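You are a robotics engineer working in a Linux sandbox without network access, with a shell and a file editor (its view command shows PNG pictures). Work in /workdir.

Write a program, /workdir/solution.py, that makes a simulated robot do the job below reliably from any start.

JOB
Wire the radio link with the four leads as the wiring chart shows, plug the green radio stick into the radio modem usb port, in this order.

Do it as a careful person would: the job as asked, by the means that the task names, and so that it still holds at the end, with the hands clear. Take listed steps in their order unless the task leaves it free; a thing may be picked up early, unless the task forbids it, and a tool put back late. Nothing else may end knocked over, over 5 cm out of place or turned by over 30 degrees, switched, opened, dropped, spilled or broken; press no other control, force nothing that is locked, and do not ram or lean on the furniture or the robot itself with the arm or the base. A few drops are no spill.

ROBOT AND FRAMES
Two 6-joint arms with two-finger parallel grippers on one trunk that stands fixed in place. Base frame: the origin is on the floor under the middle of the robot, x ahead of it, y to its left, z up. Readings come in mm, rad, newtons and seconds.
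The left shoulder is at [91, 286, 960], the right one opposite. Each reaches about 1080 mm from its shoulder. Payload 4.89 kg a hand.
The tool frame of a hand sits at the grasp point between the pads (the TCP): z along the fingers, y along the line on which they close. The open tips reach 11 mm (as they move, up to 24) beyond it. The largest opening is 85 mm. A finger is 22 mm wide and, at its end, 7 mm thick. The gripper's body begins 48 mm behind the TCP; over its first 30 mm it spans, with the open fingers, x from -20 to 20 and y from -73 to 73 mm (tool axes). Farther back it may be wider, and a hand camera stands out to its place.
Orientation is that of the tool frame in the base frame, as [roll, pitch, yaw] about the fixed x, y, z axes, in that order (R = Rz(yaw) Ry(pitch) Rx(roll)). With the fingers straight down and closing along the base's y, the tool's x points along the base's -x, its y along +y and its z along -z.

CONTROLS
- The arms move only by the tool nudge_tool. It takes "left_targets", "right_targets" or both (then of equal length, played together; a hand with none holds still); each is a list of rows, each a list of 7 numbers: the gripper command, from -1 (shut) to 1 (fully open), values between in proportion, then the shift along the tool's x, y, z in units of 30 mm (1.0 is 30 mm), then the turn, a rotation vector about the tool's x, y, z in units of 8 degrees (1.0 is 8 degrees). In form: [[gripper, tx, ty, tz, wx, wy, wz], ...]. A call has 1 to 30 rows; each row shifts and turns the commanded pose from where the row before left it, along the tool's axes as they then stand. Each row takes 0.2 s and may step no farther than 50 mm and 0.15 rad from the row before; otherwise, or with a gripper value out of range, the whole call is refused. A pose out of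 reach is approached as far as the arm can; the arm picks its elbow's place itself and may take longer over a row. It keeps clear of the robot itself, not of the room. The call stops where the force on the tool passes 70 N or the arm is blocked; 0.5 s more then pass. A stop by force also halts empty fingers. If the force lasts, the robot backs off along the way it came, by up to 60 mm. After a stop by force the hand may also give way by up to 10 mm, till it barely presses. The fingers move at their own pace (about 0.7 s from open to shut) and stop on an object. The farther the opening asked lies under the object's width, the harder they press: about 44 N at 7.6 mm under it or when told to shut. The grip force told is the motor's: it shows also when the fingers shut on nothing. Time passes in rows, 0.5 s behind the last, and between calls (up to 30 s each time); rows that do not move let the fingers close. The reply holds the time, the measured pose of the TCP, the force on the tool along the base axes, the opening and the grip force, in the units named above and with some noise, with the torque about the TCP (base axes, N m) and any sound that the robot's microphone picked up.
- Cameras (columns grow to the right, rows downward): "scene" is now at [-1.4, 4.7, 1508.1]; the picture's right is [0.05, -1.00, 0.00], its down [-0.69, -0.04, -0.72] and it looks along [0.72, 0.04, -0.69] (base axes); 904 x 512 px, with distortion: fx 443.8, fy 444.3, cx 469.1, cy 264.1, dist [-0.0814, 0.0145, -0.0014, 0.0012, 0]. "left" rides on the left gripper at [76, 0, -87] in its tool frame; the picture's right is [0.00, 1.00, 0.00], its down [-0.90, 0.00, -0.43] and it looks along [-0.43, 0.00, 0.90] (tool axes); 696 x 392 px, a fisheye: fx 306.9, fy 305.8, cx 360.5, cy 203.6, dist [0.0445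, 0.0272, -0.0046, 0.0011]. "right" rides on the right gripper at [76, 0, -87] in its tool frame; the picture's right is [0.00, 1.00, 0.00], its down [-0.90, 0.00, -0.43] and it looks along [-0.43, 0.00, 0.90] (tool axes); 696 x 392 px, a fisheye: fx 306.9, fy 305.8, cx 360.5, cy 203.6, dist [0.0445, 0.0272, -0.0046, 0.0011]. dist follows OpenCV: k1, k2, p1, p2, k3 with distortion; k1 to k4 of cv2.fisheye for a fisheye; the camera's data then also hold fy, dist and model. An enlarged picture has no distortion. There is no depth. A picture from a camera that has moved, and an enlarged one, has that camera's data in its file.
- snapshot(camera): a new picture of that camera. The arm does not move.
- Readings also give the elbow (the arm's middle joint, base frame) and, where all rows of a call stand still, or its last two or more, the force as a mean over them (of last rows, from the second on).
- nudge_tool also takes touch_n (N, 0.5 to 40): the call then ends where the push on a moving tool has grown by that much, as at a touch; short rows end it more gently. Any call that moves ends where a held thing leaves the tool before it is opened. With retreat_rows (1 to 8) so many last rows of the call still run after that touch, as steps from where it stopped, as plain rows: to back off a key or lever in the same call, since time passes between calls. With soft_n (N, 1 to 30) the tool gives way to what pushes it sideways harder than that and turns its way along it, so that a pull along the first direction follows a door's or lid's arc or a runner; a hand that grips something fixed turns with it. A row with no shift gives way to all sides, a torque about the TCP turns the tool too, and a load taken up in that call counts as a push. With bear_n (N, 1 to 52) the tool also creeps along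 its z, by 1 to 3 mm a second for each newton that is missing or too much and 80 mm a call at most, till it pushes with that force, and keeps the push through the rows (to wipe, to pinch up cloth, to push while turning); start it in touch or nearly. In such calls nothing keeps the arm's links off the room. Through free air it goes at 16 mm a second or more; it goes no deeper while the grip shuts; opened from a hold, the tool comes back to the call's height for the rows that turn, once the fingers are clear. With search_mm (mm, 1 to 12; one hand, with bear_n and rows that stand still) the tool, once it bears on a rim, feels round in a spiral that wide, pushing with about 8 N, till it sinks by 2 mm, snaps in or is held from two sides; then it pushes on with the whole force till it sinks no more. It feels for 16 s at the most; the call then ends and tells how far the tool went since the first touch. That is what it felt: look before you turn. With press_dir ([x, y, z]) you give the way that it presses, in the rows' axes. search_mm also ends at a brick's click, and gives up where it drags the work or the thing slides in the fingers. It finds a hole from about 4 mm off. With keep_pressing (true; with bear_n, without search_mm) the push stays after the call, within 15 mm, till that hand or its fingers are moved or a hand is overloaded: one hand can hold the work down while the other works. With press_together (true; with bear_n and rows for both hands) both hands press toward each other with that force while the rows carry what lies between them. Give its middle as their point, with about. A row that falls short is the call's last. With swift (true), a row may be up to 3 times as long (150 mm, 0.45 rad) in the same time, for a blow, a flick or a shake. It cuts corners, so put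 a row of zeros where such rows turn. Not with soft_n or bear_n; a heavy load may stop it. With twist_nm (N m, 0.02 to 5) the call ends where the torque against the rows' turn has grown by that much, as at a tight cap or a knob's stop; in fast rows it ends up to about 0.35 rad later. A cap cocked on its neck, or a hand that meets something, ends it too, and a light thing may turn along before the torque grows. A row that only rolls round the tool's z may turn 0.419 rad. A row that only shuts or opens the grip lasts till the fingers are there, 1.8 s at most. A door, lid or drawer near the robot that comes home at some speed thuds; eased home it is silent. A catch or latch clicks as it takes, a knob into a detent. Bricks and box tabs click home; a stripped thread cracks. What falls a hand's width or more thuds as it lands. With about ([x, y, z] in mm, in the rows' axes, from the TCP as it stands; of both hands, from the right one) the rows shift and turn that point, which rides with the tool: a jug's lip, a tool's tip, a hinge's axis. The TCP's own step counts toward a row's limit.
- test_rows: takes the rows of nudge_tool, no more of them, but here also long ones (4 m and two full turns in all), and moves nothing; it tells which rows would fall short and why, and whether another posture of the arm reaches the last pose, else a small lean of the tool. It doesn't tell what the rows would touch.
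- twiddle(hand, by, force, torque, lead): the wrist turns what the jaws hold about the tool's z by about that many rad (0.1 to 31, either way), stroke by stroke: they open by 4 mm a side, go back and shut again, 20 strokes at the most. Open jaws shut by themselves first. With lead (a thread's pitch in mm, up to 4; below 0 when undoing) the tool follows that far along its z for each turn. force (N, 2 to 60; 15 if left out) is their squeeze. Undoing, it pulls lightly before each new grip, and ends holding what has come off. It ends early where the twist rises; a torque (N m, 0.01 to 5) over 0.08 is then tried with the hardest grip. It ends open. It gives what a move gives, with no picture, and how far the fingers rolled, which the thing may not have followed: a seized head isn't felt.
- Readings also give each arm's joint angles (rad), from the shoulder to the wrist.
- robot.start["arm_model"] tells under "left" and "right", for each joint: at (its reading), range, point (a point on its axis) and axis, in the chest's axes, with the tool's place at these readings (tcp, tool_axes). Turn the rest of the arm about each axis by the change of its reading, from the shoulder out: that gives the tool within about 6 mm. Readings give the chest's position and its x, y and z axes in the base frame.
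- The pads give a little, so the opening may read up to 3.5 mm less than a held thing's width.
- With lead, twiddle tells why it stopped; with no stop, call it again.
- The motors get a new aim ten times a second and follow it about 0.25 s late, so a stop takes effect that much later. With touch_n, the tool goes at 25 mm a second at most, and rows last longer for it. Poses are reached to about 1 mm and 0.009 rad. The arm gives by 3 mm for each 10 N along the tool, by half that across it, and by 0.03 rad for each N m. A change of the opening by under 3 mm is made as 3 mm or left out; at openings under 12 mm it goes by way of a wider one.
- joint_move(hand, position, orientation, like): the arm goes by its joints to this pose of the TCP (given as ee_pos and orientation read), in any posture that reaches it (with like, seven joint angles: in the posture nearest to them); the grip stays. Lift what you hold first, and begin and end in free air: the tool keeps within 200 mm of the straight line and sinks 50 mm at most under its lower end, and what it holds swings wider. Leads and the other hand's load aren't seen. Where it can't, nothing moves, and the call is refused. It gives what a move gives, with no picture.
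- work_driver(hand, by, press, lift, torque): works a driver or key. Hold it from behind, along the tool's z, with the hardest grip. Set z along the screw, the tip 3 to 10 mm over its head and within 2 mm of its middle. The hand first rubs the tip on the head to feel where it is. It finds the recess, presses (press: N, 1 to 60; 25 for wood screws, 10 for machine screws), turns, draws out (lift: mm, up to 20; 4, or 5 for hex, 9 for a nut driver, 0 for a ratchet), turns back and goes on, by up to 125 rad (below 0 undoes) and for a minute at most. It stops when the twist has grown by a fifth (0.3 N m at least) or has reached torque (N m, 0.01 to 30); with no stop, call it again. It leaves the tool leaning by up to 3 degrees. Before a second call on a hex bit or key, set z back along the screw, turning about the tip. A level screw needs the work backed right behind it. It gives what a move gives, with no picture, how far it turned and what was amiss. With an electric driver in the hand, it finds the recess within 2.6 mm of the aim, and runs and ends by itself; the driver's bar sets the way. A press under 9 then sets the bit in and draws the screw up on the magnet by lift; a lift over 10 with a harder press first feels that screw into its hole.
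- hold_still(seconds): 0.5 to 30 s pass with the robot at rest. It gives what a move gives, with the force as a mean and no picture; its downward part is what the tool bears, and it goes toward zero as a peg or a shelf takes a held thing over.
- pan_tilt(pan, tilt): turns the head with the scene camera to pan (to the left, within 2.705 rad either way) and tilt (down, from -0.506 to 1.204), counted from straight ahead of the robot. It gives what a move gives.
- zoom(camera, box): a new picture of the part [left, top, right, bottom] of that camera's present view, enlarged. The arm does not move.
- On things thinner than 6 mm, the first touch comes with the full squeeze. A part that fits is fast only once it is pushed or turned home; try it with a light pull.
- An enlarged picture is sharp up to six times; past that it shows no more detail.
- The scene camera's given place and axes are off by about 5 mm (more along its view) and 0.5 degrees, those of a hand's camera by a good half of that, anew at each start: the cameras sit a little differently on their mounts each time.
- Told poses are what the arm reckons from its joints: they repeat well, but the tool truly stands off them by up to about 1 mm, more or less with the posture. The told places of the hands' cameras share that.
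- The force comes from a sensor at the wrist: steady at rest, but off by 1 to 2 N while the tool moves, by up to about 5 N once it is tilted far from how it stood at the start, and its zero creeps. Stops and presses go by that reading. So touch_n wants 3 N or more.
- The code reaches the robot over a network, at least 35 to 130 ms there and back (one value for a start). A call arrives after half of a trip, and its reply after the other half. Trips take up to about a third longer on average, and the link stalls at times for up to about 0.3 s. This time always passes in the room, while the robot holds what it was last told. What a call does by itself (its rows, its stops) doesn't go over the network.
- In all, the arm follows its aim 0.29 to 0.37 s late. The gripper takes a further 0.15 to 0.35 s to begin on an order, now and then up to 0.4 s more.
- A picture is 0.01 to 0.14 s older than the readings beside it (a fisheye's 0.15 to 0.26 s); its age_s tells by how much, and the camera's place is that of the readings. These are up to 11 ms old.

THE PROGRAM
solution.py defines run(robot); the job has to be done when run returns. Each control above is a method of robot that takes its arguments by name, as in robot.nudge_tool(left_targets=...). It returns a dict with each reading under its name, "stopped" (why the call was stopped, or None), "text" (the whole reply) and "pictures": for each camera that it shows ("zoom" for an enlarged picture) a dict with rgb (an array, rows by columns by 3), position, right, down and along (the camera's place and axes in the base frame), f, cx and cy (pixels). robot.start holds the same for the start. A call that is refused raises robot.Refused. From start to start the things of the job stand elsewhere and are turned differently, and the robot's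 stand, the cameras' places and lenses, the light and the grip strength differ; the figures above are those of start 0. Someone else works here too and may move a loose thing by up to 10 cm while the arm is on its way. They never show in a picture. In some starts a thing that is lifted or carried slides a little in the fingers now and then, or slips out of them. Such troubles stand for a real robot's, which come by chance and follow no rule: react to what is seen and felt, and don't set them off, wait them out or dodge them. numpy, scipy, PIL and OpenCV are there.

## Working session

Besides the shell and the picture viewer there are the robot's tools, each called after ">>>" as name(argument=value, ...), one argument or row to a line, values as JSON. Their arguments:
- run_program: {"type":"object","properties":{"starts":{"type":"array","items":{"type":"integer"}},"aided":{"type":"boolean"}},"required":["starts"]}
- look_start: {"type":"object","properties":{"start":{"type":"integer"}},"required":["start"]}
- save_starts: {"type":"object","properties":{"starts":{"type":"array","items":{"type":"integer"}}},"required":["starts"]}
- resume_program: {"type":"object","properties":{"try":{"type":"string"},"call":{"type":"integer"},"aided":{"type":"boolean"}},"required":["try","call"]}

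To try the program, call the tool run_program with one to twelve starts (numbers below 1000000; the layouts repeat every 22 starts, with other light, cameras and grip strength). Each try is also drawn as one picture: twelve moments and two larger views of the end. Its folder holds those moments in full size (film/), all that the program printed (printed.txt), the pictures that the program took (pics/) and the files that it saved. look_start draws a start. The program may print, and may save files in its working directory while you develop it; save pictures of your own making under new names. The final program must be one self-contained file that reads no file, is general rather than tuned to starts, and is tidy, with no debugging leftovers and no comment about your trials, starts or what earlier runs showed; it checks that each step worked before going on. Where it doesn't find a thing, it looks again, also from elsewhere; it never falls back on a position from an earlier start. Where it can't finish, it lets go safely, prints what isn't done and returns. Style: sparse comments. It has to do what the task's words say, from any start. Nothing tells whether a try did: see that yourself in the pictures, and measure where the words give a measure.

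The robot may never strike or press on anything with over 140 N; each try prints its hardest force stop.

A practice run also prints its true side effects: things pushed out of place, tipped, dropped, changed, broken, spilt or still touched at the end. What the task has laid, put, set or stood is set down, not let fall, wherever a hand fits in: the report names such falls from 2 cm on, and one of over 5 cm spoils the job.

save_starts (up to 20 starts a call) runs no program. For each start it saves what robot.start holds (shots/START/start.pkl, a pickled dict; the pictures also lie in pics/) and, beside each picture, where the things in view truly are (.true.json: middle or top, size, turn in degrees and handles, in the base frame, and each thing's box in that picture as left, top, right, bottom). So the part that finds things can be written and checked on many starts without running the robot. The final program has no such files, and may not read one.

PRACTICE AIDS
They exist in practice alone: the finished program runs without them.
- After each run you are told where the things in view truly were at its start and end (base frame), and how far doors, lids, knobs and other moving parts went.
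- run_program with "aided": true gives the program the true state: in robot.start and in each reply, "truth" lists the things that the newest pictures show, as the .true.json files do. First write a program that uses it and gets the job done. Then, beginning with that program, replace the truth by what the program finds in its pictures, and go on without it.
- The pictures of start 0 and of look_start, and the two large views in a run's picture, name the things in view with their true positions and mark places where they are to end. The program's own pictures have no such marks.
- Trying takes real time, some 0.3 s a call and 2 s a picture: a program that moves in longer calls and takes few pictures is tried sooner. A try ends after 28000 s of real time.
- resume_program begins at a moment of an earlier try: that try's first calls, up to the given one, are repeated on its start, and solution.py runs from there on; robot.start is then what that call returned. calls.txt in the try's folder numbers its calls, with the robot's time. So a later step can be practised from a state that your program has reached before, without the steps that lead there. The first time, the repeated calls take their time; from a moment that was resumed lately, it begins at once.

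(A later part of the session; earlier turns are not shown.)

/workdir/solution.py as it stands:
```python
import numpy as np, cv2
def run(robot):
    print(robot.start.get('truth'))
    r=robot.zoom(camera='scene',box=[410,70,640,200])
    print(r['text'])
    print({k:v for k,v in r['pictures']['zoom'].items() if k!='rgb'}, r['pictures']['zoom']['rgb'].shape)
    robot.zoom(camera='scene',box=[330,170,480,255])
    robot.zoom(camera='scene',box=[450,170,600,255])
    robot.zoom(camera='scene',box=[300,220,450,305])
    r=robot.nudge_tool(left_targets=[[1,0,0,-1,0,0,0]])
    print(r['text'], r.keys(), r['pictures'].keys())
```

>>> run_program(
  starts=[7],
  aided=true,
)

```text
start 7: the program ran to its end; ended at 2 s after 5 calls; force stops 0; side effects: none; picture: runs/003_start7/film.png
truly, at the start (base frame, mm): blue network lead middle [719.0, 354.0, 743.0]; blue network plug middle [815.0, 423.0, 747.0], turned -81.0 degrees; blue network plug middle [832.0, 320.0, 747.0], turned -81.0 degrees; red trigger lead middle [716.0, 227.0, 743.0]; red trigger plug middle [831.0, 259.0, 747.0], turned -100.0 degrees; red trigger plug middle [812.0, 156.0, 747.0], turned -100.0 degrees; black power lead middle [701.0, 38.0, 743.0]; black power plug middle [818.0, 47.0, 747.0], turned -112.0 degrees; black power plug middle [779.0, -50.0, 747.0], turned -112.0 degrees; yellow network lead middle [690.0, -214.0, 743.0]; yellow network plug middle [765.0, -122.0, 747.0], turned -65.0 degrees; yellow network plug middle [809.0, -217.0, 747.0], turned -65.0 degrees; green radio stick middle [876.0, 482.0, 748.0], turned -96.0 degrees; yellow cleaning cloth middle [819.0, 708.0, 851.0], its own corners [[948.0, 849.0, 851.0], [688.0, 839.0, 851.0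], [695.0, 576.0, 851.0], [954.0, 586.0, 852.0]], 100% lying open
truly, at the end (base frame, mm): blue network lead middle [719.0, 354.0, 743.0]; blue network plug middle [815.0, 423.0, 747.0], turned -81.0 degrees; blue network plug middle [832.0, 320.0, 747.0], turned -81.0 degrees; red trigger lead middle [716.0, 227.0, 743.0]; red trigger plug middle [831.0, 259.0, 747.0], turned -100.0 degrees; red trigger plug middle [812.0, 156.0, 747.0], turned -100.0 degrees; black power lead middle [701.0, 38.0, 743.0]; black power plug middle [818.0, 47.0, 747.0], turned -112.0 degrees; black power plug middle [779.0, -50.0, 747.0], turned -112.0 degrees; yellow network lead middle [690.0, -214.0, 743.0]; yellow network plug middle [765.0, -122.0, 747.0], turned -65.0 degrees; yellow network plug middle [809.0, -217.0, 747.0], turned -65.0 degrees; green radio stick middle [876.0, 482.0, 748.0], turned -96.0 degrees; radio modem usb port middle [901.0, 227.0, 780.0], turned -90.0 degrees
e': [690.0, -214.0, 743.0], 'corners': [[663.0, -266.0, 742.0], [786.0, -227.0, 747.0], [742.0, -133.0, 747.0], [630.0, -211.0, 742.0]], 'top_z': 747.0}, {'name': 'yellow network plug', 'centre': [765.0, -122.0, 747.0], 'size': [16.0, 15.0, 55.0], 'yaw': -65.0, 'tilt': 90, 'foot_top_z': [740.0, 755.0]}, {'name': 'yellow network plug', 'centre': [809.0, -217.0, 747.0], 'size': [16.0, 15.0, 55.0], 'yaw': -65.0, 'tilt': 90, 'foot_top_z': [740.0, 755.0]}, {'name': 'green radio stick', 'centre': [876.0, 482.0, 748.0], 'size': [20.0, 16.0, 79.0], 'yaw': -96.0, 'tilt': 90, 'foot_top_z': [740.0, 756.0]}, {'name': 'yellow cleaning cloth', 'centre': [819.0, 708.0, 851.0], 'corners': [[695.0, 576.0, 851.0], [954.0, 586.0, 852.0], [948.0, 849.0, 851.0], [688.0, 839.0, 851.0]], 'top_z': 853.0, 'own_corners':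 [[948.0, 849.0, 851.0], [688.0, 839.0, 851.0], [695.0, 576.0, 851.0], [954.0, 586.0, 852.0]], 'lies_open': 1.0}]
3.79 times; it has an f, cx and cy of its own
{'position': array([  -0. ,    4.6, 1510.8]), 'right': array([ 0.0534, -0.9986,  0.    ]), 'down': array([-0.67  , -0.0358, -0.7415]), 'along': array([ 0.7404,  0.0396, -0.671 ]), 'f': 1536.2, 'cx': 233.0, 'cy': 755.9, 'age_s': 0.05} (513, 904, 3)
time_s: 1.6
left_ee_pos: [665.7, 365.0, 1110.6]
left_orientation: [3.141, 0.001, 3.14]
left_wrist_force: [-0.2, 0.2, 0.1]
left_ft_torque: [-0.04, -0.01, 0.0]
left_finger_gap: 85.1
left_gripper_force: 0.1
left_joint angles: [-0.131, 0.241, 0.0, 1.381, 1.623, 1.571, -0.133]
left_elbow: [162.0, 426.1, 1372.8]
right_ee_pos: [624.3, -171.0, 1078.7]
right_orientation: [-3.142, 0.0, 3.14]
right_wrist_force: [0.2, 0.4, -0.4]
right_ft_torque: [-0.05, 0.03, 0.0]
right_finger_gap: 85.1
right_gripper_force: 0.1
right_joint angles: [0.197, 0.269, 0.0, 1.426, 1.696, 1.571, 0.197]
right_elbow: [170.0, -391.0, 1369.9]
left joints allow a turn about the tool's z of: [2.793, -3.142]
chest position: [0.0, -0.0, 960.1]
chest axes: [[1.0, 0.0, 0.0], [0.0, 1.0, 0.0], [0.0, 0.0, 1.0]]
head pan, tilt: [0.054, 0.735] dict_keys(['stopped', 'text', 'time_s', 'left_ee_pos', 'left_orientation', 'left_wrist_force', 'left_ft_torque', 'left_finger_gap', 'left_gripper_force', 'left_joint angles', 'left_elbow', 'right_ee_pos', 'right_orientation', 'right_wrist_force', 'right_ft_torque', 'right_finger_gap', 'right_gripper_force', 'right_joint angles', 'right_elbow', "left joints allow a turn about the tool's z of", 'chest position', 'chest axes', 'head pan, tilt', 'truth', 'pictures']) dict_keys([])
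```

```bash
cd /workdir; ls -R runs | head -50; cat runs/003_start7/calls.txt; python3 -c "
import cv2,numpy as np,glob
f=sorted(glob.glob('runs/003_start7/pics/*zoom*.png'))
ims=[cv2.resize(cv2.imread(x),(904,512)) for x in f]
cv2.imwrite('v/a.png',np.vstack([np.hstack(ims[:2]),np.hstack(ims[2:4])]))
"
```

```text
runs:
003_start7

runs/003_start7:
calls.txt
film
film.png
pics
printed.txt
solution.py

runs/003_start7/film:
00_0s.png
01_0s.png
02_0s.png
03_0s.png
04_0s.png
05_0s.png
06_2s.png
07_2s.png
08_2s.png
09_2s.png
10_2s.png
11_2s.png

runs/003_start7/pics:
000_left.json
000_left.png
000_right.json
000_right.png
000_scene.json
000_scene.png
001_zoom.json
001_zoom.png
002_zoom.json
002_zoom.png
003_zoom.json
003_zoom.png
004_zoom.json
004_zoom.png
1 0.1 s zoom
2 0.3 s zoom
3 0.4 s zoom
4 0.6 s zoom
5 1.6 s nudge_tool
```

View /workdir/v/a.png

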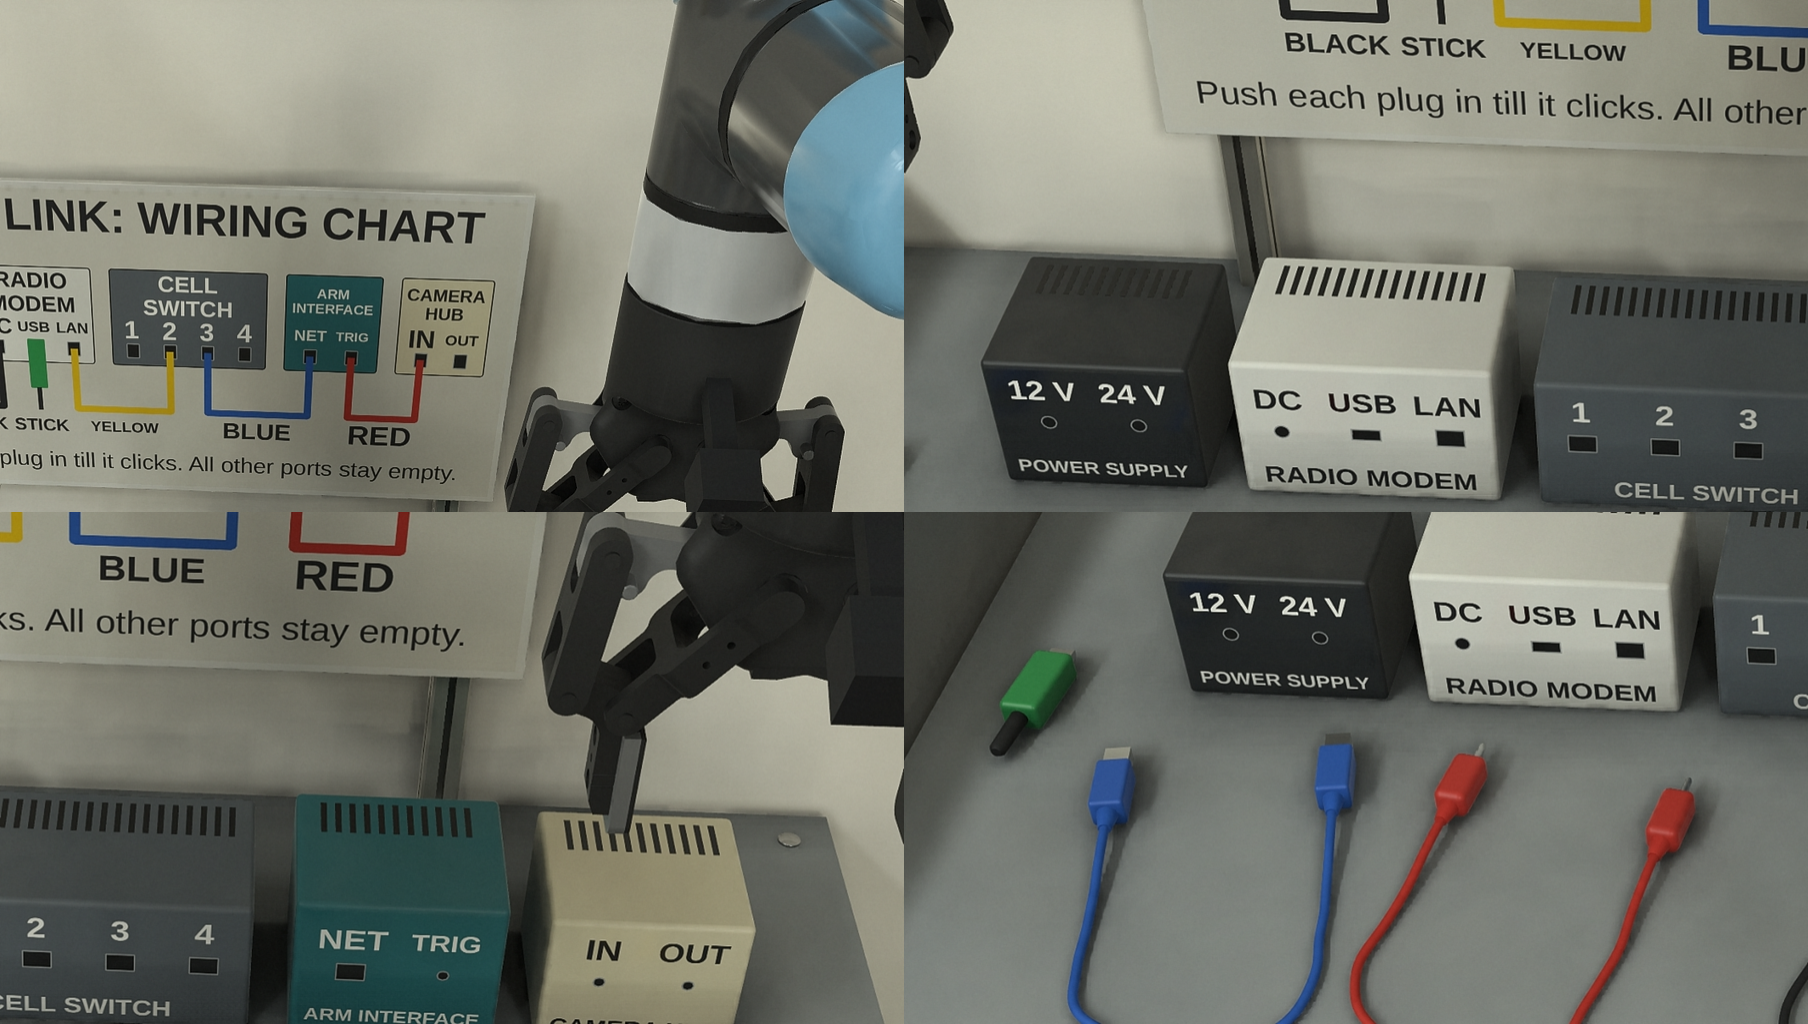

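```bash
cd /workdir; python3 -c "
import json,pickle,numpy as np
for i in range(22):
    T={}
    for c in ['scene','left','right']:
        for t in json.load(open(f'shots/{i}/pics/000_{c}.true.json'))['things']:
            T[t['name']]=t
    c=np.array(T['yellow cleaning cloth']['own_corners'])
    d=c[0]-c[1]+c[3]-c[2]
    s=pickle.load(open(f'shots/{i}/start.pkl','rb'))
    print(i,T['yellow cleaning cloth']['centre'],round(np.degrees(np.arctan2(d[1],d[0])),1),s['left_ee_pos'],s['right_ee_pos'],s['chest position'], s['pictures']['left']['f'], s['pictures']['scene']['f'])
"
```

```text
0 [819.0, 708.0, 851.0] 2.2 [626.7, 414.3, 1015.2] [555.3, -78.1, 1099.9] [0.1, -0.2, 960.1] 306.9 443.8Traceback (most recent call last):
  File "<string>", line 8, in <module>
    c=np.array(T['yellow cleaning cloth']['own_corners'])
               ~^^^^^^^^^^^^^^^^^^^^^^^^^
KeyError: 'yellow cleaning cloth'
```

```bash
cd /workdir; python3 -c "
import json,pickle,numpy as np
for i in range(22):
    T={}
    for c in ['scene','left','right']:
        for t in json.load(open(f'shots/{i}/pics/000_{c}.true.json'))['things']:
            T[t['name']]=t
    s=pickle.load(open(f'shots/{i}/start.pkl','rb'))
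    a=None
    if 'yellow cleaning cloth' in T:
        c=np.array(T['yellow cleaning cloth']['own_corners'])
        d=c[0]-c[1]+c[3]-c[2]
        a=T['yellow cleaning cloth']['centre'],round(np.degrees(np.arctan2(d[1],d[0])),1)
    print(i,a,s['left_ee_pos'],s['right_ee_pos'],s['chest position'], s['pictures']['left']['f'], s['pictures']['scene']['f'])
"
```

```text
0 ([819.0, 708.0, 851.0], np.float64(2.2)) [626.7, 414.3, 1015.2] [555.3, -78.1, 1099.9] [0.1, -0.2, 960.1] 306.9 443.8
1 None [495.0, 507.6, 1071.9] [559.6, -8.4, 1041.0] [0.0, -0.1, 959.8] 306.9 466.8
2 ([819.0, 708.0, 851.0], np.float64(2.2)) [645.6, 413.0, 1064.1] [580.6, -168.3, 1037.1] [0.0, -0.0, 960.2] 306.9 467.4
3 None [481.3, 383.4, 1024.6] [545.2, -131.7, 1080.0] [0.0, 0.0, 959.9] 306.9 426.7
4 None [527.2, 310.0, 1058.5] [548.8, -115.3, 1105.8] [-0.0, 0.1, 960.1] 306.9 386.6
5 None [557.5, 385.4, 1074.1] [553.7, -89.8, 1105.5] [-0.0, 0.1, 959.9] 306.9 403.6
6 None [549.1, 318.7, 1040.4] [536.1, -163.9, 1114.7] [0.1, 0.1, 960.2] 306.9 425.1
7 ([819.0, 708.0, 851.0], np.float64(2.2)) [666.0, 364.3, 1081.2] [624.4, -171.0, 1078.6] [0.0, -0.0, 960.1] 306.9 405.6
8 ([819.0, 708.0, 851.0], np.float64(2.2)) [666.2, 404.6, 1036.2] [544.6, -132.5, 1061.5] [-0.2, 0.0, 959.8] 306.9 454.9
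9 None [593.9, 516.9, 1095.9] [473.3, -29.6, 1116.3] [-0.0, 0.2, 960.0] 306.9 469.5
10 ([819.0, 708.0, 851.0], np.float64(2.2)) [611.4, 468.8, 1085.1] [554.1, -84.9, 1095.4] [-0.0, 0.0, 960.2] 306.9 451.9
11 ([819.0, 708.0, 851.0], np.float64(2.2)) [594.7, 438.1, 1019.6] [556.2, -72.0, 1108.4] [-0.1, 0.0, 960.0] 306.9 402.0
12 None [473.6, 378.5, 1051.1] [552.2, -96.3, 1024.5] [0.1, -0.0, 960.0] 306.9 377.5
13 ([819.0, 758.0, 851.0], np.float64(2.2)) [558.4, 456.6, 1059.4] [638.3, -160.4, 1045.1] [0.1, -0.0, 959.9] 306.9 410.5
14 None [507.4, 404.0, 1101.1] [544.9, -132.7, 1096.9] [-0.0, 0.0, 960.0] 306.9 406.5
15 None [557.4, 428.0, 1114.7] [556.0, -69.1, 1023.1] [0.1, 0.0, 960.1] 306.9 425.6
16 None [576.9, 319.5, 1074.1] [550.9, -105.2, 1108.8] [0.0, -0.1, 960.1] 306.9 403.4
17 None [514.0, 366.9, 1040.6] [560.0, -38.0, 1016.7] [-0.1, 0.0, 960.0] 306.9 483.5
18 None [475.7, 514.3, 1008.8] [559.5, -31.2, 1094.5] [0.1, -0.0, 959.8] 306.9 368.0
19 ([819.0, 708.0, 851.0], np.float64(2.2)) [611.2, 499.8, 1096.3] [622.6, -165.9, 1016.5] [-0.2, -0.2, 959.8] 306.9 490.6
20 None [452.0, 425.8, 1073.4] [558.5, -44.1, 1037.1] [-0.0, 0.1, 960.0] 306.9 368.2
21 ([819.0, 708.0, 851.0], np.float64(2.2)) [577.2, 375.4, 1024.6] [548.8, -113.2, 1074.7] [-0.0, -0.0, 960.0] 306.9 410.3
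```

```bash
cd /workdir; mkdir -p src; cat > src/x_base.py <<'E'
import numpy as np, cv2, pickle
from scipy.spatial.transform import Rotation as Rot

def toolR(heading, lean=0.0):
    d=np.array([np.cos(heading),np.sin(heading),0]); up=np.array([0,0,1.])
    z=-up*np.cos(lean)+d*np.sin(lean); y=np.cross(up,d)
    return np.column_stack([np.cross(y,z),y,z])
class Arm:
    def __init__(s,robot,side,st):
        s.r=robot; s.side=side; s.st=st; s.g=1.0
    @property
    def p(s): return np.array(s.st['last'][s.side+'_ee_pos'],float)
    @property
    def R(s): return Rot.from_euler('xyz',s.st['last'][s.side+'_orientation']).as_matrix()
    def rows(s,way,step=40,turn=0.13):
        p,R=s.p,s.R; rows=[]
        for q,S in way:
            q=np.array(q,float); rv=Rot.from_matrix(R.T@S).as_rotvec()
            n=max(1,int(np.ceil(max(np.linalg.norm(q-p)/step,np.linalg.norm(rv)/turn))))
            dR=Rot.from_rotvec(rv/n).as_matrix()
            for i in range(n):
                rows.append([s.g,*(R.T@(q-p)/n/30),*(rv/n/np.radians(8))]); R=R@dR
            p=q
        return [[float(v) for v in r] for r in rows]
    def call(s,rows,**k):
        r=s.r.nudge_tool(**{s.side+'_targets':rows},**k); s.st['last']=r; return r
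    def go(s,p,R=None,gap=None,step=40,**k):
        if gap is not None: s.g=gap/85*2-1
        rows=s.rows([(p,s.R if R is None else R)],step)
        for i in range(0,len(rows),30): r=s.call(rows[i:i+30],**k)
        s.say('go',p); return r
    def grip(s,gap):
        s.g=gap/85*2-1; r=s.call([[s.g,0,0,0,0,0,0]]); s.say('grip'); return r
    def say(s,w,p=None):
        r=s.st['last']; a=s.side
        extra=[l for l in r['text'].split('\n') if not l.startswith(('left','right','chest','head','time_s'))]
        print(w,r['time_s'],None if p is None else np.round(p,1),r[a+'_ee_pos'],r[a+'_orientation'],'F',r[a+'_wrist_force'],r[a+'_ft_torque'],'gap',r[a+'_finger_gap'],r[a+'_gripper_force'],r['stopped'],extra)
    def snap(s):
        return s.r.snapshot(camera=s.side)
    def zoom(s,box):
        return s.r.zoom(camera=s.side,box=box)
def things(r,w):
    return [t for t in r['truth'] if w in t['name']]
E
cat src/x_base.py > solution.py; cat >> solution.py <<'E'
def run(robot):
    st={'last':robot.start}
    L=Arm(robot,'left',st); Rr=Arm(robot,'right',st)
    for y in (320,200,80):
        L.go([820,y,860],toolR(0,np.radians(30)))
        r=L.snap(); L.zoom([180,100,540,302])
    print(r['truth'])
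    L.go([700,400,1000],toolR(0))
    for y in (-50,-150):
        Rr.go([820,y,860],toolR(0,np.radians(30)))
        Rr.snap(); Rr.zoom([180,100,540,302])
    Rr.go([600,-300,1000],toolR(0))
    # pick blue
    h=np.radians(9); d=np.array([np.cos(h),np.sin(h),0])
    c=np.array([832,320,747.5])
    L.go(c+[0,0,110]-d*20,toolR(h),gap=40)
    L.snap(); L.zoom([240,130,480,265])
    L.go(c+[0,0,40],toolR(h))
    L.snap()
    L.go(c+[0,0,10],toolR(h),touch_n=4)
    L.go(L.p+[0,0,3],toolR(h))
    L.snap()
    L.grip(0)
    L.snap(); L.zoom([260,220,460,390])
    L.go(L.p+[0,0,33],toolR(h))
    r=L.snap(); L.zoom([260,220,460,390])
    print(things(r,'blue'))
E
```

```text
(no output)
```

>>> run_program(
  starts=[7],
  aided=true,
)

```text
start 7: the program ran to its end; ended at 25 s after 31 calls; force stops 0; side effects: rl blue lead b is still touched; picture: runs/004_start7/film.png
truly, at the start (base frame, mm): blue network lead middle [719.0, 354.0, 743.0]; blue network plug middle [815.0, 423.0, 747.0], turned -81.0 degrees; blue network plug middle [832.0, 320.0, 747.0], turned -81.0 degrees; red trigger lead middle [716.0, 227.0, 743.0]; red trigger plug middle [831.0, 259.0, 747.0], turned -100.0 degrees; red trigger plug middle [812.0, 156.0, 747.0], turned -100.0 degrees; black power lead middle [701.0, 38.0, 743.0]; black power plug middle [818.0, 47.0, 747.0], turned -112.0 degrees; black power plug middle [779.0, -50.0, 747.0], turned -112.0 degrees; yellow network lead middle [690.0, -214.0, 743.0]; yellow network plug middle [765.0, -122.0, 747.0], turned -65.0 degrees; yellow network plug middle [809.0, -217.0, 747.0], turned -65.0 degrees; green radio stick middle [876.0, 482.0, 748.0], turned -96.0 degrees; yellow cleaning cloth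 middle [819.0, 708.0, 851.0], its own corners [[948.0, 849.0, 851.0], [688.0, 839.0, 851.0], [695.0, 576.0, 851.0], [954.0, 586.0, 852.0]], 100% lying open
truly, at the end (base frame, mm): blue network lead middle [720.0, 354.0, 753.0]; blue network plug middle [815.0, 423.0, 747.0], turned -81.0 degrees; blue network plug middle [832.0, 320.0, 780.0], turned -81.0 degrees; red trigger lead middle [716.0, 227.0, 743.0]; red trigger plug middle [831.0, 259.0, 747.0], turned -100.0 degrees; red trigger plug middle [812.0, 156.0, 747.0], turned -100.0 degrees; black power lead middle [701.0, 38.0, 743.0]; black power plug middle [818.0, 47.0, 747.0], turned -112.0 degrees; black power plug middle [779.0, -50.0, 747.0], turned -112.0 degrees; yellow network lead middle [690.0, -214.0, 743.0]; yellow network plug middle [765.0, -122.0, 747.0], turned -65.0 degrees; yellow network plug middle [809.0, -217.0, 747.0], turned -65.0 degrees; green radio stick middle [876.0, 482.0, 748.0], turned -96.0 degrees; radio modem usb port middle [901.0, 227.0, 780.0], turned -90.0 degrees; yellow cleaning cloth middle [819.0, 708.0, 851.0], its own corners [[948.0, 849.0, 851.0], [688.0, 839.0, 851.0], [695.0, 576.0, 851.0], [954.0, 586.0, 852.0]], 100% lying open; used battery box middle [1035.0, 680.0, 900.0], turned 180.0 degrees
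-217.0, 747.0], 'size': [16.0, 15.0, 55.0], 'yaw': -65.0, 'tilt': 90, 'foot_top_z': [740.0, 755.0]}, {'name': 'green radio stick', 'centre': [876.0, 482.0, 748.0], 'size': [20.0, 16.0, 79.0], 'yaw': -96.0, 'tilt': 90, 'foot_top_z': [740.0, 756.0]}, {'name': 'radio modem usb port', 'centre': [901.0, 227.0, 780.0], 'size': [17.0, 17.0, 12.0], 'yaw': -90.0, 'tilt': 90, 'foot_top_z': [772.0, 788.0]}]
go 9.1 [ 700  400 1000] [699.2, 399.5, 999.2] [-3.142, 0.005, -3.14] F [0.2, 0.5, 0.5] [-0.07, 0.03, 0.01] gap 85.1 0.1 None []
go 11.4 [820 -50 860] [820.1, -49.8, 860.6] [-3.138, 0.517, 3.14] F [2.3, 0.6, -2.2] [-0.06, 0.09, -0.05] gap 85.1 0.1 None []
go 13.1 [ 820 -150  860] [820.3, -150.6, 859.3] [3.138, 0.533, -3.141] F [3.1, 1.5, -1.9] [-0.17, 0.22, -0.13] gap 85.1 0.0 None []
go 15.8 [ 600 -300 1000] [600.4, -299.3, 1000.5] [3.14, 0.004, -3.138] F [0.6, 1.3, -0.8] [-0.19, 0.1, -0.01] gap 85.1 0.0 None []
go 17.6 [812.2 316.9 857.5] [811.7, 316.8, 857.0] [-3.138, -0.004, -2.982] F [0.2, -0.2, 0.1] [0.02, 0.06, -0.01] gap 40.5 0.1 None []
go 19.1 [832.  320.  787.5] [832.1, 319.9, 787.8] [3.138, 0.0, -2.983] F [-0.5, -0.1, 0.3] [0.01, -0.07, 0.01] gap 40.5 0.0 None []
go 21.3 [832.  320.  757.5] [832.4, 320.1, 762.6] [3.138, 0.002, -2.983] F [-0.1, 0.0, 1.5] [0.02, -0.01, 0.0] gap 40.5 0.0 stopped in row 1 (left hand): the force on the tool changed by as much as was asked; the commanded pose now lies on the row's line, as far along as the tool got ["stopped in row 1 (left hand): the force on the tool changed by as much as was asked; the commanded pose now lies on the row's line, as far along as the tool got"]
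go 22.3 [832.4 320.1 765.6] [832.1, 320.1, 765.4] [-3.136, 0.0, -2.991] F [-0.4, 0.4, 0.3] [-0.05, -0.06, 0.01] gap 40.5 0.0 None []
grip 23.8 None [832.2, 320.1, 765.5] [-3.136, 0.0, -2.991] F [-0.1, 0.1, 0.0] [0.0, -0.02, 0.0] gap 16.1 36.6 None []
go 25.1 [832.2 320.1 798.5] [832.2, 320.1, 798.1] [3.138, 0.0, -2.983] F [0.0, 0.4, -0.4] [-0.08, 0.0, -0.01] gap 16.1 36.6 None []
[{'name': 'blue network lead', 'centre': [720.0, 354.0, 753.0], 'corners': [[680.0, 308.0, 750.0], [807.0, 316.0, 780.0], [790.0, 419.0, 748.0], [676.0, 395.0, 742.0]], 'top_z': 780.0}, {'name': 'blue network plug', 'centre': [815.0, 423.0, 747.0], 'size': [16.0, 15.0, 55.0], 'yaw': -81.0, 'tilt': 90, 'foot_top_z': [740.0, 755.0]}, {'name': 'blue network plug', 'centre': [832.0, 320.0, 780.0], 'size': [16.0, 15.0, 55.0], 'yaw': -81.0, 'tilt': 90, 'foot_top_z': [773.0, 788.0]}]
```

```bash
cd /workdir; cat > mont.py <<'E'
import cv2,numpy as np,sys,glob
def mont(ims,cols,out,labels=None,w=None):
    w=w or ims[0].shape[1]; h=int(round(w*ims[0].shape[0]/ims[0].shape[1]))
    o=[]
    for i,im in enumerate(ims):
        s=min(w/im.shape[1],h/im.shape[0]); t=cv2.resize(im,None,fx=s,fy=s,interpolation=cv2.INTER_AREA if s<1 else cv2.INTER_CUBIC)[:h,:w]
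        if t.ndim==2: t=cv2.cvtColor(t,cv2.COLOR_GRAY2BGR)
        c=np.zeros((h,w,3),np.uint8); c[:t.shape[0],:t.shape[1]]=t
        if labels: cv2.putText(c,str(labels[i]),(4,16),0,0.5,(255,0,255),1)
        o.append(c)
    while len(o)%cols: o.append(o[0]*0)
    cv2.imwrite(out,np.vstack([np.hstack(o[i:i+cols]) for i in range(0,len(o),cols)]))
if __name__=='__main__':
    run=glob.glob(f'runs/{sys.argv[1]}*')[0]; cols=int(sys.argv[2]); w=int(sys.argv[3])
    fs=[f for n in sys.argv[4:] for f in sorted(glob.glob(f'{run}/pics/{int(n):03d}_*.png'))]
    mont([cv2.imread(f) for f in fs],cols,'v/a.png',[f.split('/')[-1][:-4] for f in fs],w)
E
ls runs/004*/pics | grep png | tr '\n' ' '; python3 mont.py 004 2 696 1 2 3 4 9 10
```

```text
000_left.png 000_right.png 000_scene.png 002_left.png 003_zoom.png 005_left.png 006_zoom.png 009_left.png 010_zoom.png 014_right.png 015_zoom.png 017_right.png 018_zoom.png 022_left.png 023_zoom.png 025_left.png 028_left.png 031_left.png 032_zoom.png 034_left.png 035_zoom.png 
```

View /workdir/v/a.png

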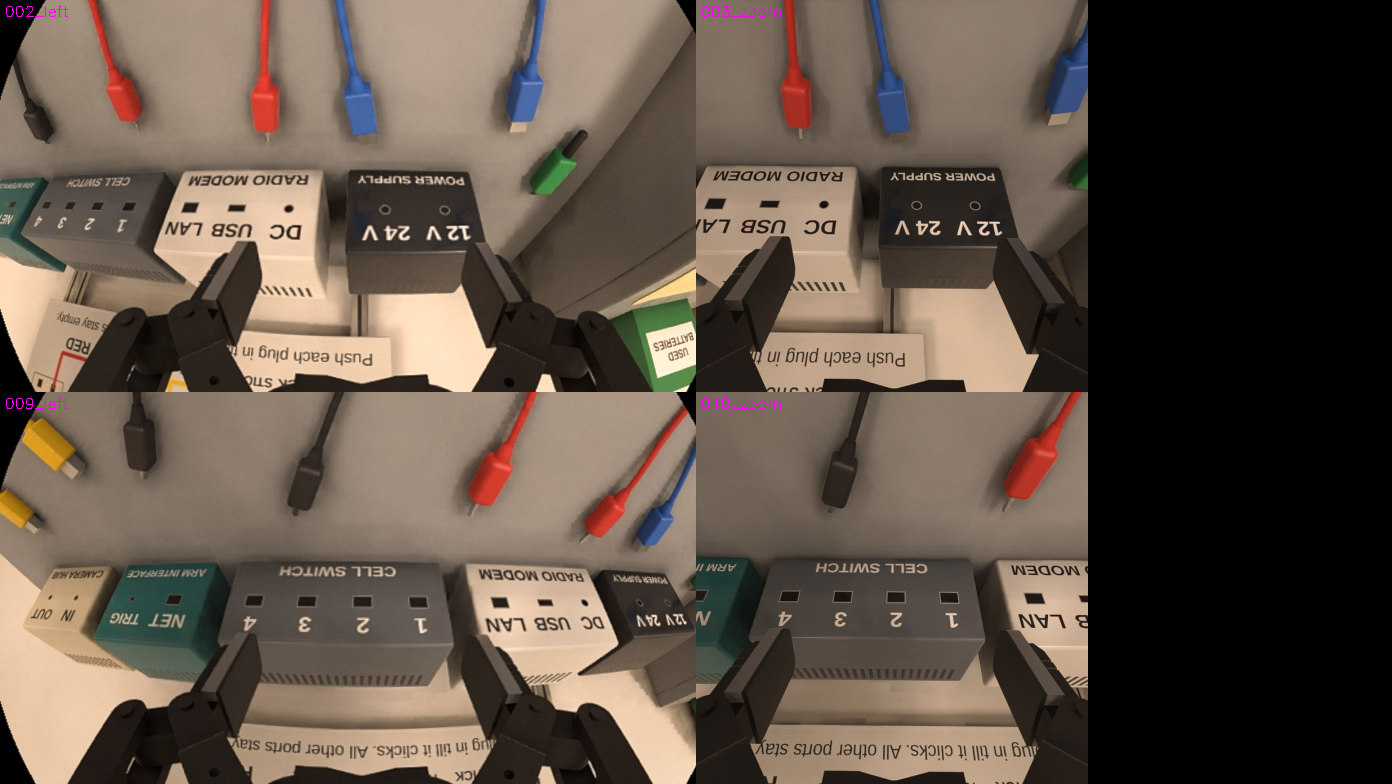

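```bash
cd /workdir; python3 mont.py 004 2 696 22 25 28 34; cp v/a.png v/b.png; python3 mont.py 004 2 696 23 35; cat runs/004*/pics/035_zoom.json runs/004*/pics/034_left.json;  cat runs/004*/pics/023_zoom.json; python3 -c "
import cv2;print(cv2.imread('runs/004_start7/pics/035_zoom.png').shape)"
```

```text
{"position": [757.0, 308.6, 885.3], "right": [-0.159, 0.9873, 0.0045], "down": [0.891, 0.1415, 0.4314], "along": [0.4253, 0.0726, -0.9021], "f": 924.5, "cx": 349.7, "cy": -2.6, "age_s": 0.223}{"position": [757.0, 308.6, 885.2], "right": [-0.1589, 0.9873, 0.0044], "down": [0.891, 0.1415, 0.4314], "along": [0.4253, 0.0726, -0.9021], "f": 306.9, "cx": 360.5, "cy": 203.6, "fy": 305.8, "dist": [0.0445, 0.0272, -0.0046, 0.0011], "model": "fisheye", "age_s": 0.217}{"position": [736.8, 305.8, 943.8], "right": [-0.1586, 0.9873, -0.0035], "down": [0.8917, 0.1448, 0.4288], "along": [0.4239, 0.065, -0.9034], "f": 836.6, "cx": 349.4, "cy": 366.0, "age_s": 0.225}(696, 696, 3)
```

View /workdir/v/b.png

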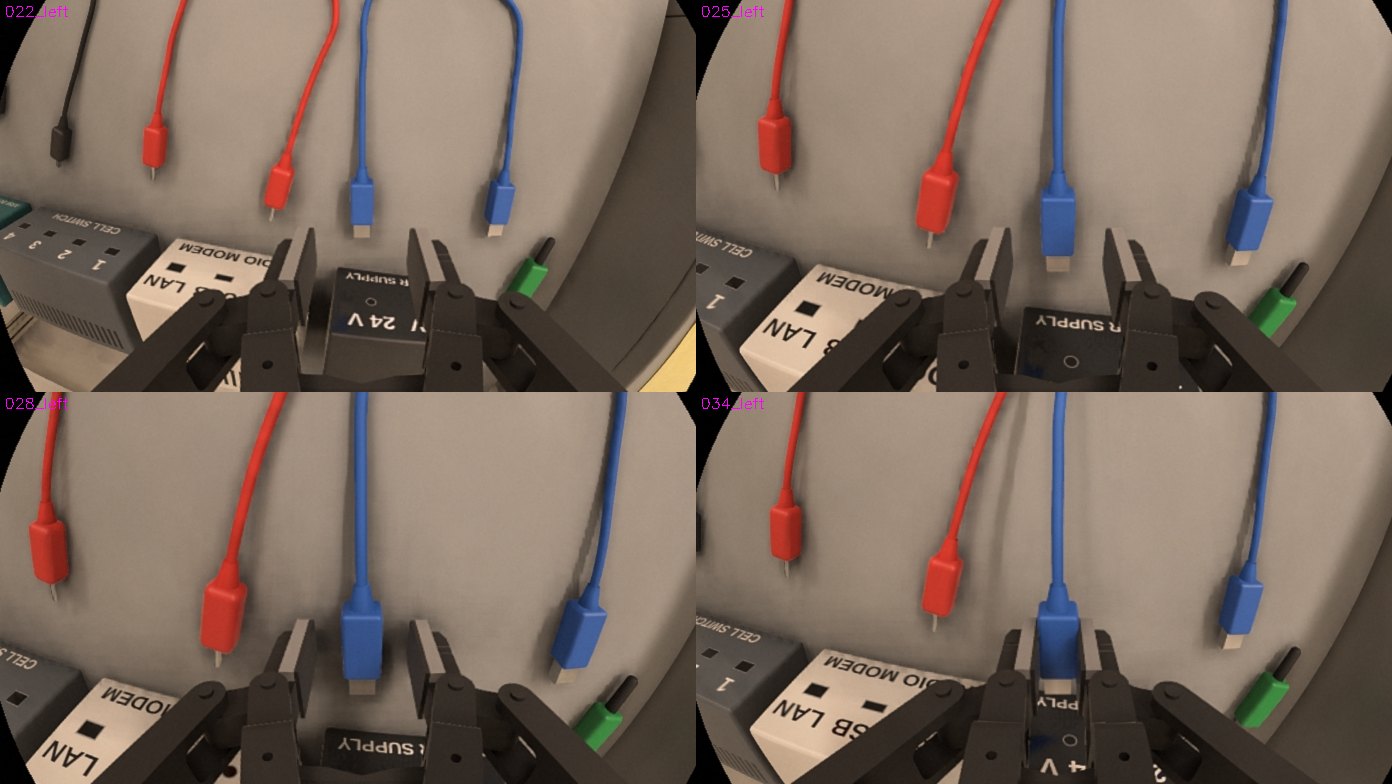

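View /workdir/v/a.png

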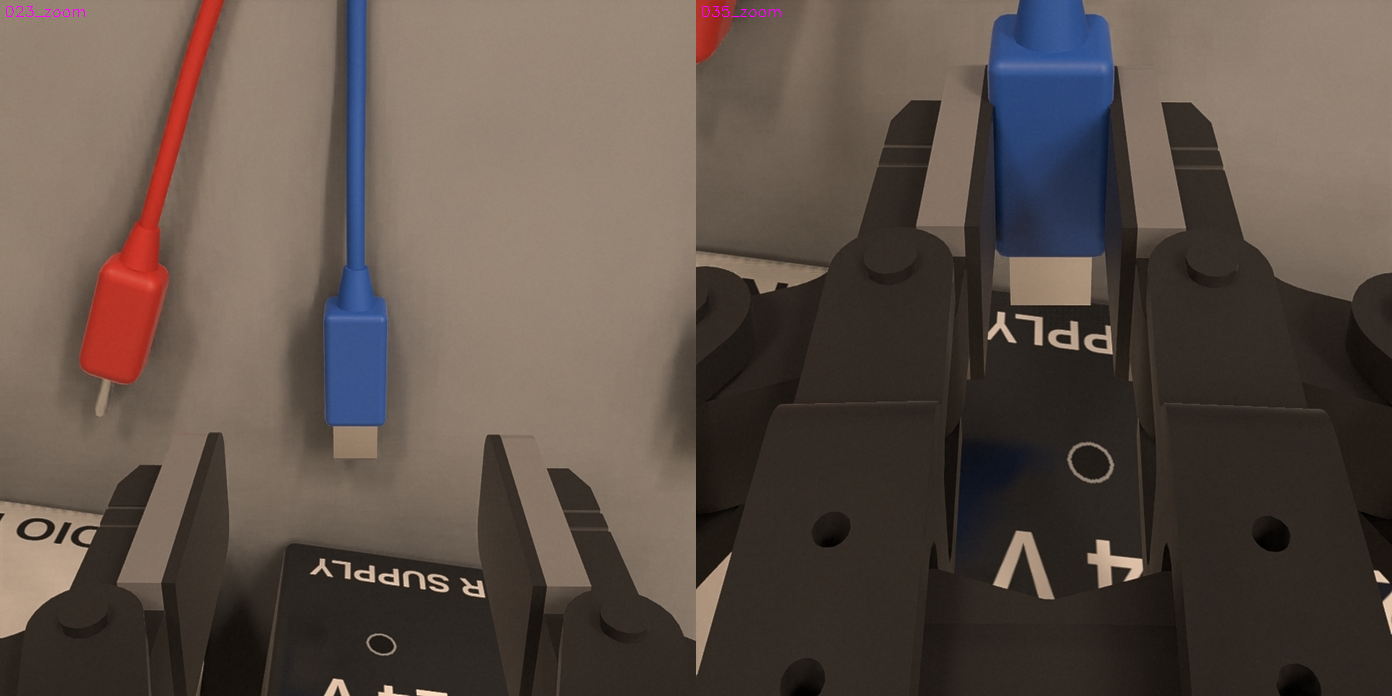

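```bash
cd /workdir; cat > cam.py <<'E'
import numpy as np, cv2, json, glob
def load(path):
    p=json.load(open(path[:-4]+'.json')); p['rgb']=cv2.imread(path)[...,::-1].copy()
    for k in ('position','right','down','along'): p[k]=np.array(p[k])
    return p
def pic(run,n):
    return load(glob.glob(f'runs/{run}*/pics/{n:03d}_*.png')[0])
def axes(p):
    u,_,v=np.linalg.svd(np.array([p['right'],p['down'],p['along']],float)); return u@v
def project(p,P):
    q=(np.asarray(P,float)-p['position'])@axes(p).T
    x,y,z=q[...,0],q[...,1],q[...,2]; m=p.get('model')
    if m=='fisheye':
        r=np.hypot(x,y)+1e-9; t=np.arctan2(r,z); k=p['dist']; t2=t*t
        s=t*(1+t2*(k[0]+t2*(k[1]+t2*(k[2]+t2*k[3]))))/r; a,b=x*s,y*s
    else:
        z=np.maximum(z,1e-6); a,b=x/z,y/z
        if m:
            k1,k2,p1,p2,k3=p['dist']; r2=a*a+b*b; s=1+r2*(k1+r2*(k2+r2*k3))
            a,b=a*s+2*p1*a*b+p2*(r2+2*a*a),b*s+p1*(r2+2*b*b)+2*p2*a*b
    return np.stack([p['f']*a+p['cx'],p.get('fy',p['f'])*b+p['cy']],-1)
def ray(p,uv):
    uv=np.array(uv,float).reshape(-1,1,2); K=np.array([[p['f'],0,p['cx']],[0,p.get('fy',p['f']),p['cy']],[0,0,1]]); m=p.get('model')
    if m=='fisheye': n=cv2.fisheye.undistortPoints(uv,K,np.array(p['dist']))
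    else: n=cv2.undistortPoints(uv,K,np.array(p['dist'],float) if m else None)
    n=n.reshape(-1,2); d=np.c_[n,np.ones(len(n))]@axes(p)
    return np.squeeze(d/np.linalg.norm(d,axis=1,keepdims=True))
def hit(p,uv,axis,val):
    d=ray(p,uv); return p['position']+d*((val-p['position'][axis])/d[...,axis])[...,None]
def ortho(p,o,u,v,w,h):
    g=np.asarray(o,float)+np.arange(w)[None,:,None]*np.asarray(u,float)+np.arange(h)[:,None,None]*np.asarray(v,float)
    m=project(p,g).astype(np.float32)
    return cv2.remap(p['rgb'],m[...,0],m[...,1],cv2.INTER_CUBIC)
def tri(obs):
    A=np.zeros((3,3)); b=np.zeros(3)
    for p,uv in obs:
        d=ray(p,uv); M=np.eye(3)-np.outer(d,d); A+=M; b+=M@p['position']
    return np.linalg.solve(A,b)
E
python3 -c "
from cam import *
rows=[]
for n in (3,6,10,15,18):
    p=pic('004',n)
    im=ortho(p,[895,420,835],[0,-0.4,0],[0,0,-0.4],1650,260)
    for y in range(-200,421,50):
        x=int((420-y)/0.4); cv2.line(im,(x,0),(x,8),(255,0,0)); cv2.putText(im,str(y),(x,18),0,0.4,(255,0,0))
    for z in (740,780,820): cv2.line(im,(0,int((835-z)/0.4)),(1650,int((835-z)/0.4)),(255,0,0))
    rows.append(im)
cv2.imwrite('v/a.png',np.vstack(rows)[...,::-1])
"
```

```text
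(no output)
```

View /workdir/v/a.png

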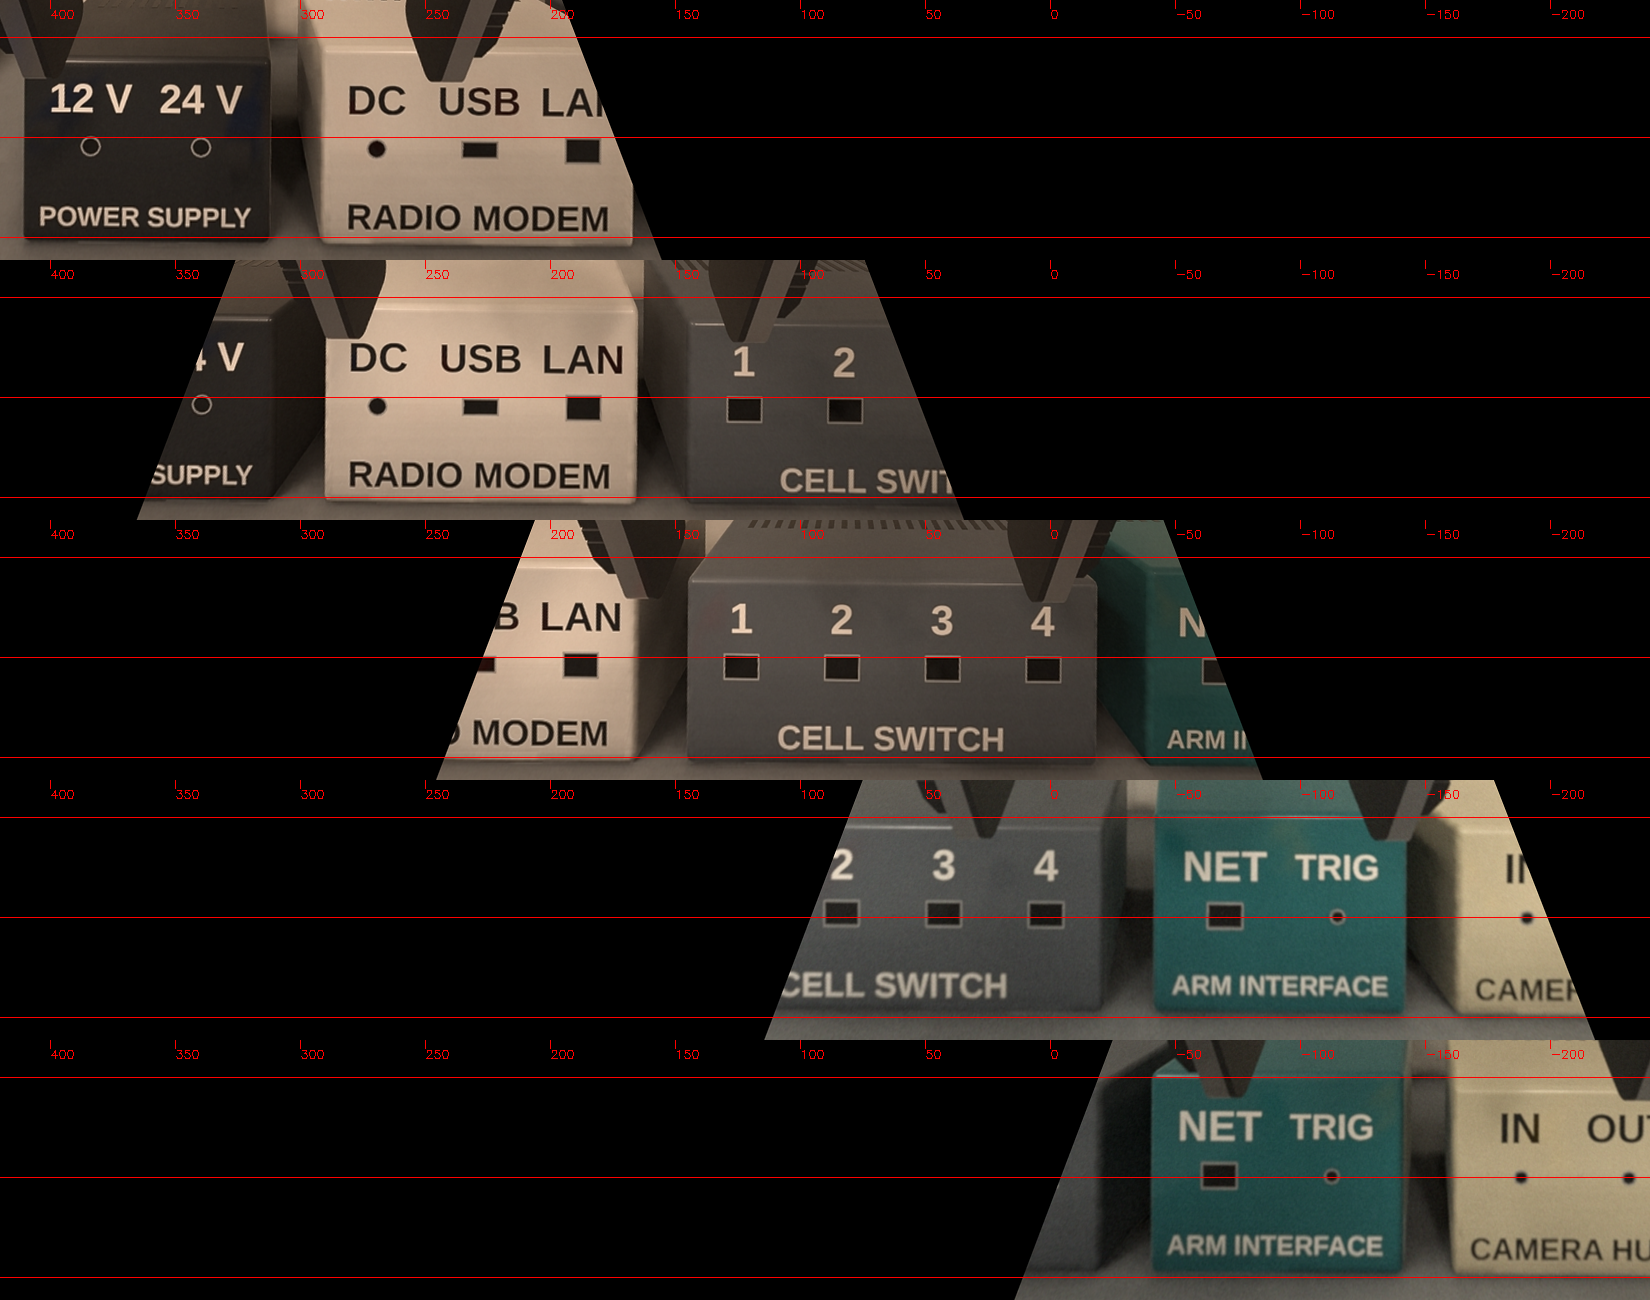

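```bash
cd /workdir; cat src/x_base.py > solution.py; cat >> solution.py <<'E'
import builtins
LOG=open('log.txt','w')
def print(*a): builtins.print(*a,file=LOG,flush=True)
def run(robot):
    st={'last':robot.start}
    L=Arm(robot,'left',st); Rr=Arm(robot,'right',st)
    Rr.go([450,-400,1100],toolR(0))
    def look(w):
        r=robot.zoom(camera='scene',box=[310,170,630,350])
        t=things(r,w)
        for x in t: print('   ',x)
        return [x for x in t if 'lead' not in x['name']]
    def pick(A,t):
        h=np.radians(t['yaw']+90); c=np.array(t['centre'],float)
        A.go(c+[0,0,100],toolR(h),gap=36)
        A.go([c[0],c[1],765.5],toolR(h))
        A.grip(0)
        A.go(A.p+[0,0,70],toolR(h))
    def plug(A,y,w,off=(0,0)):
        A.go([830,A.p[1],835],toolR(0))
        A.go([830,y,835],toolR(0),step=20)
        A.go([895-27.5-8,y+off[0],798+off[1]],toolR(0))
        A.zoom([290,250,430,390]); look(w)
        r=A.call([[A.g,0,0,0,0,0,0]]*3,bear_n=25,press_dir=[-1,0,0],search_mm=4); A.say('search')
        A.zoom([290,250,430,390]); look(w)
        A.call([[A.g,0,0,0,0,0,0]]*3); A.say('still')
        A.grip(28)
        A.go(A.p+[-5,0,90],toolR(0))
        A.go(A.p+[-100,150,100],toolR(0))
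    T=look('blue'); T.sort(key=lambda t:t['centre'][1])
    pick(L,T[0]); look('blue')
    plug(L,-69,'blue')
    T=look('blue'); T.sort(key=lambda t:t['centre'][2])
    pick(L,T[0]); look('blue')
    plug(L,42,'blue',(2,1.5))
    look('plug')
E
```

```text
(no output)
```

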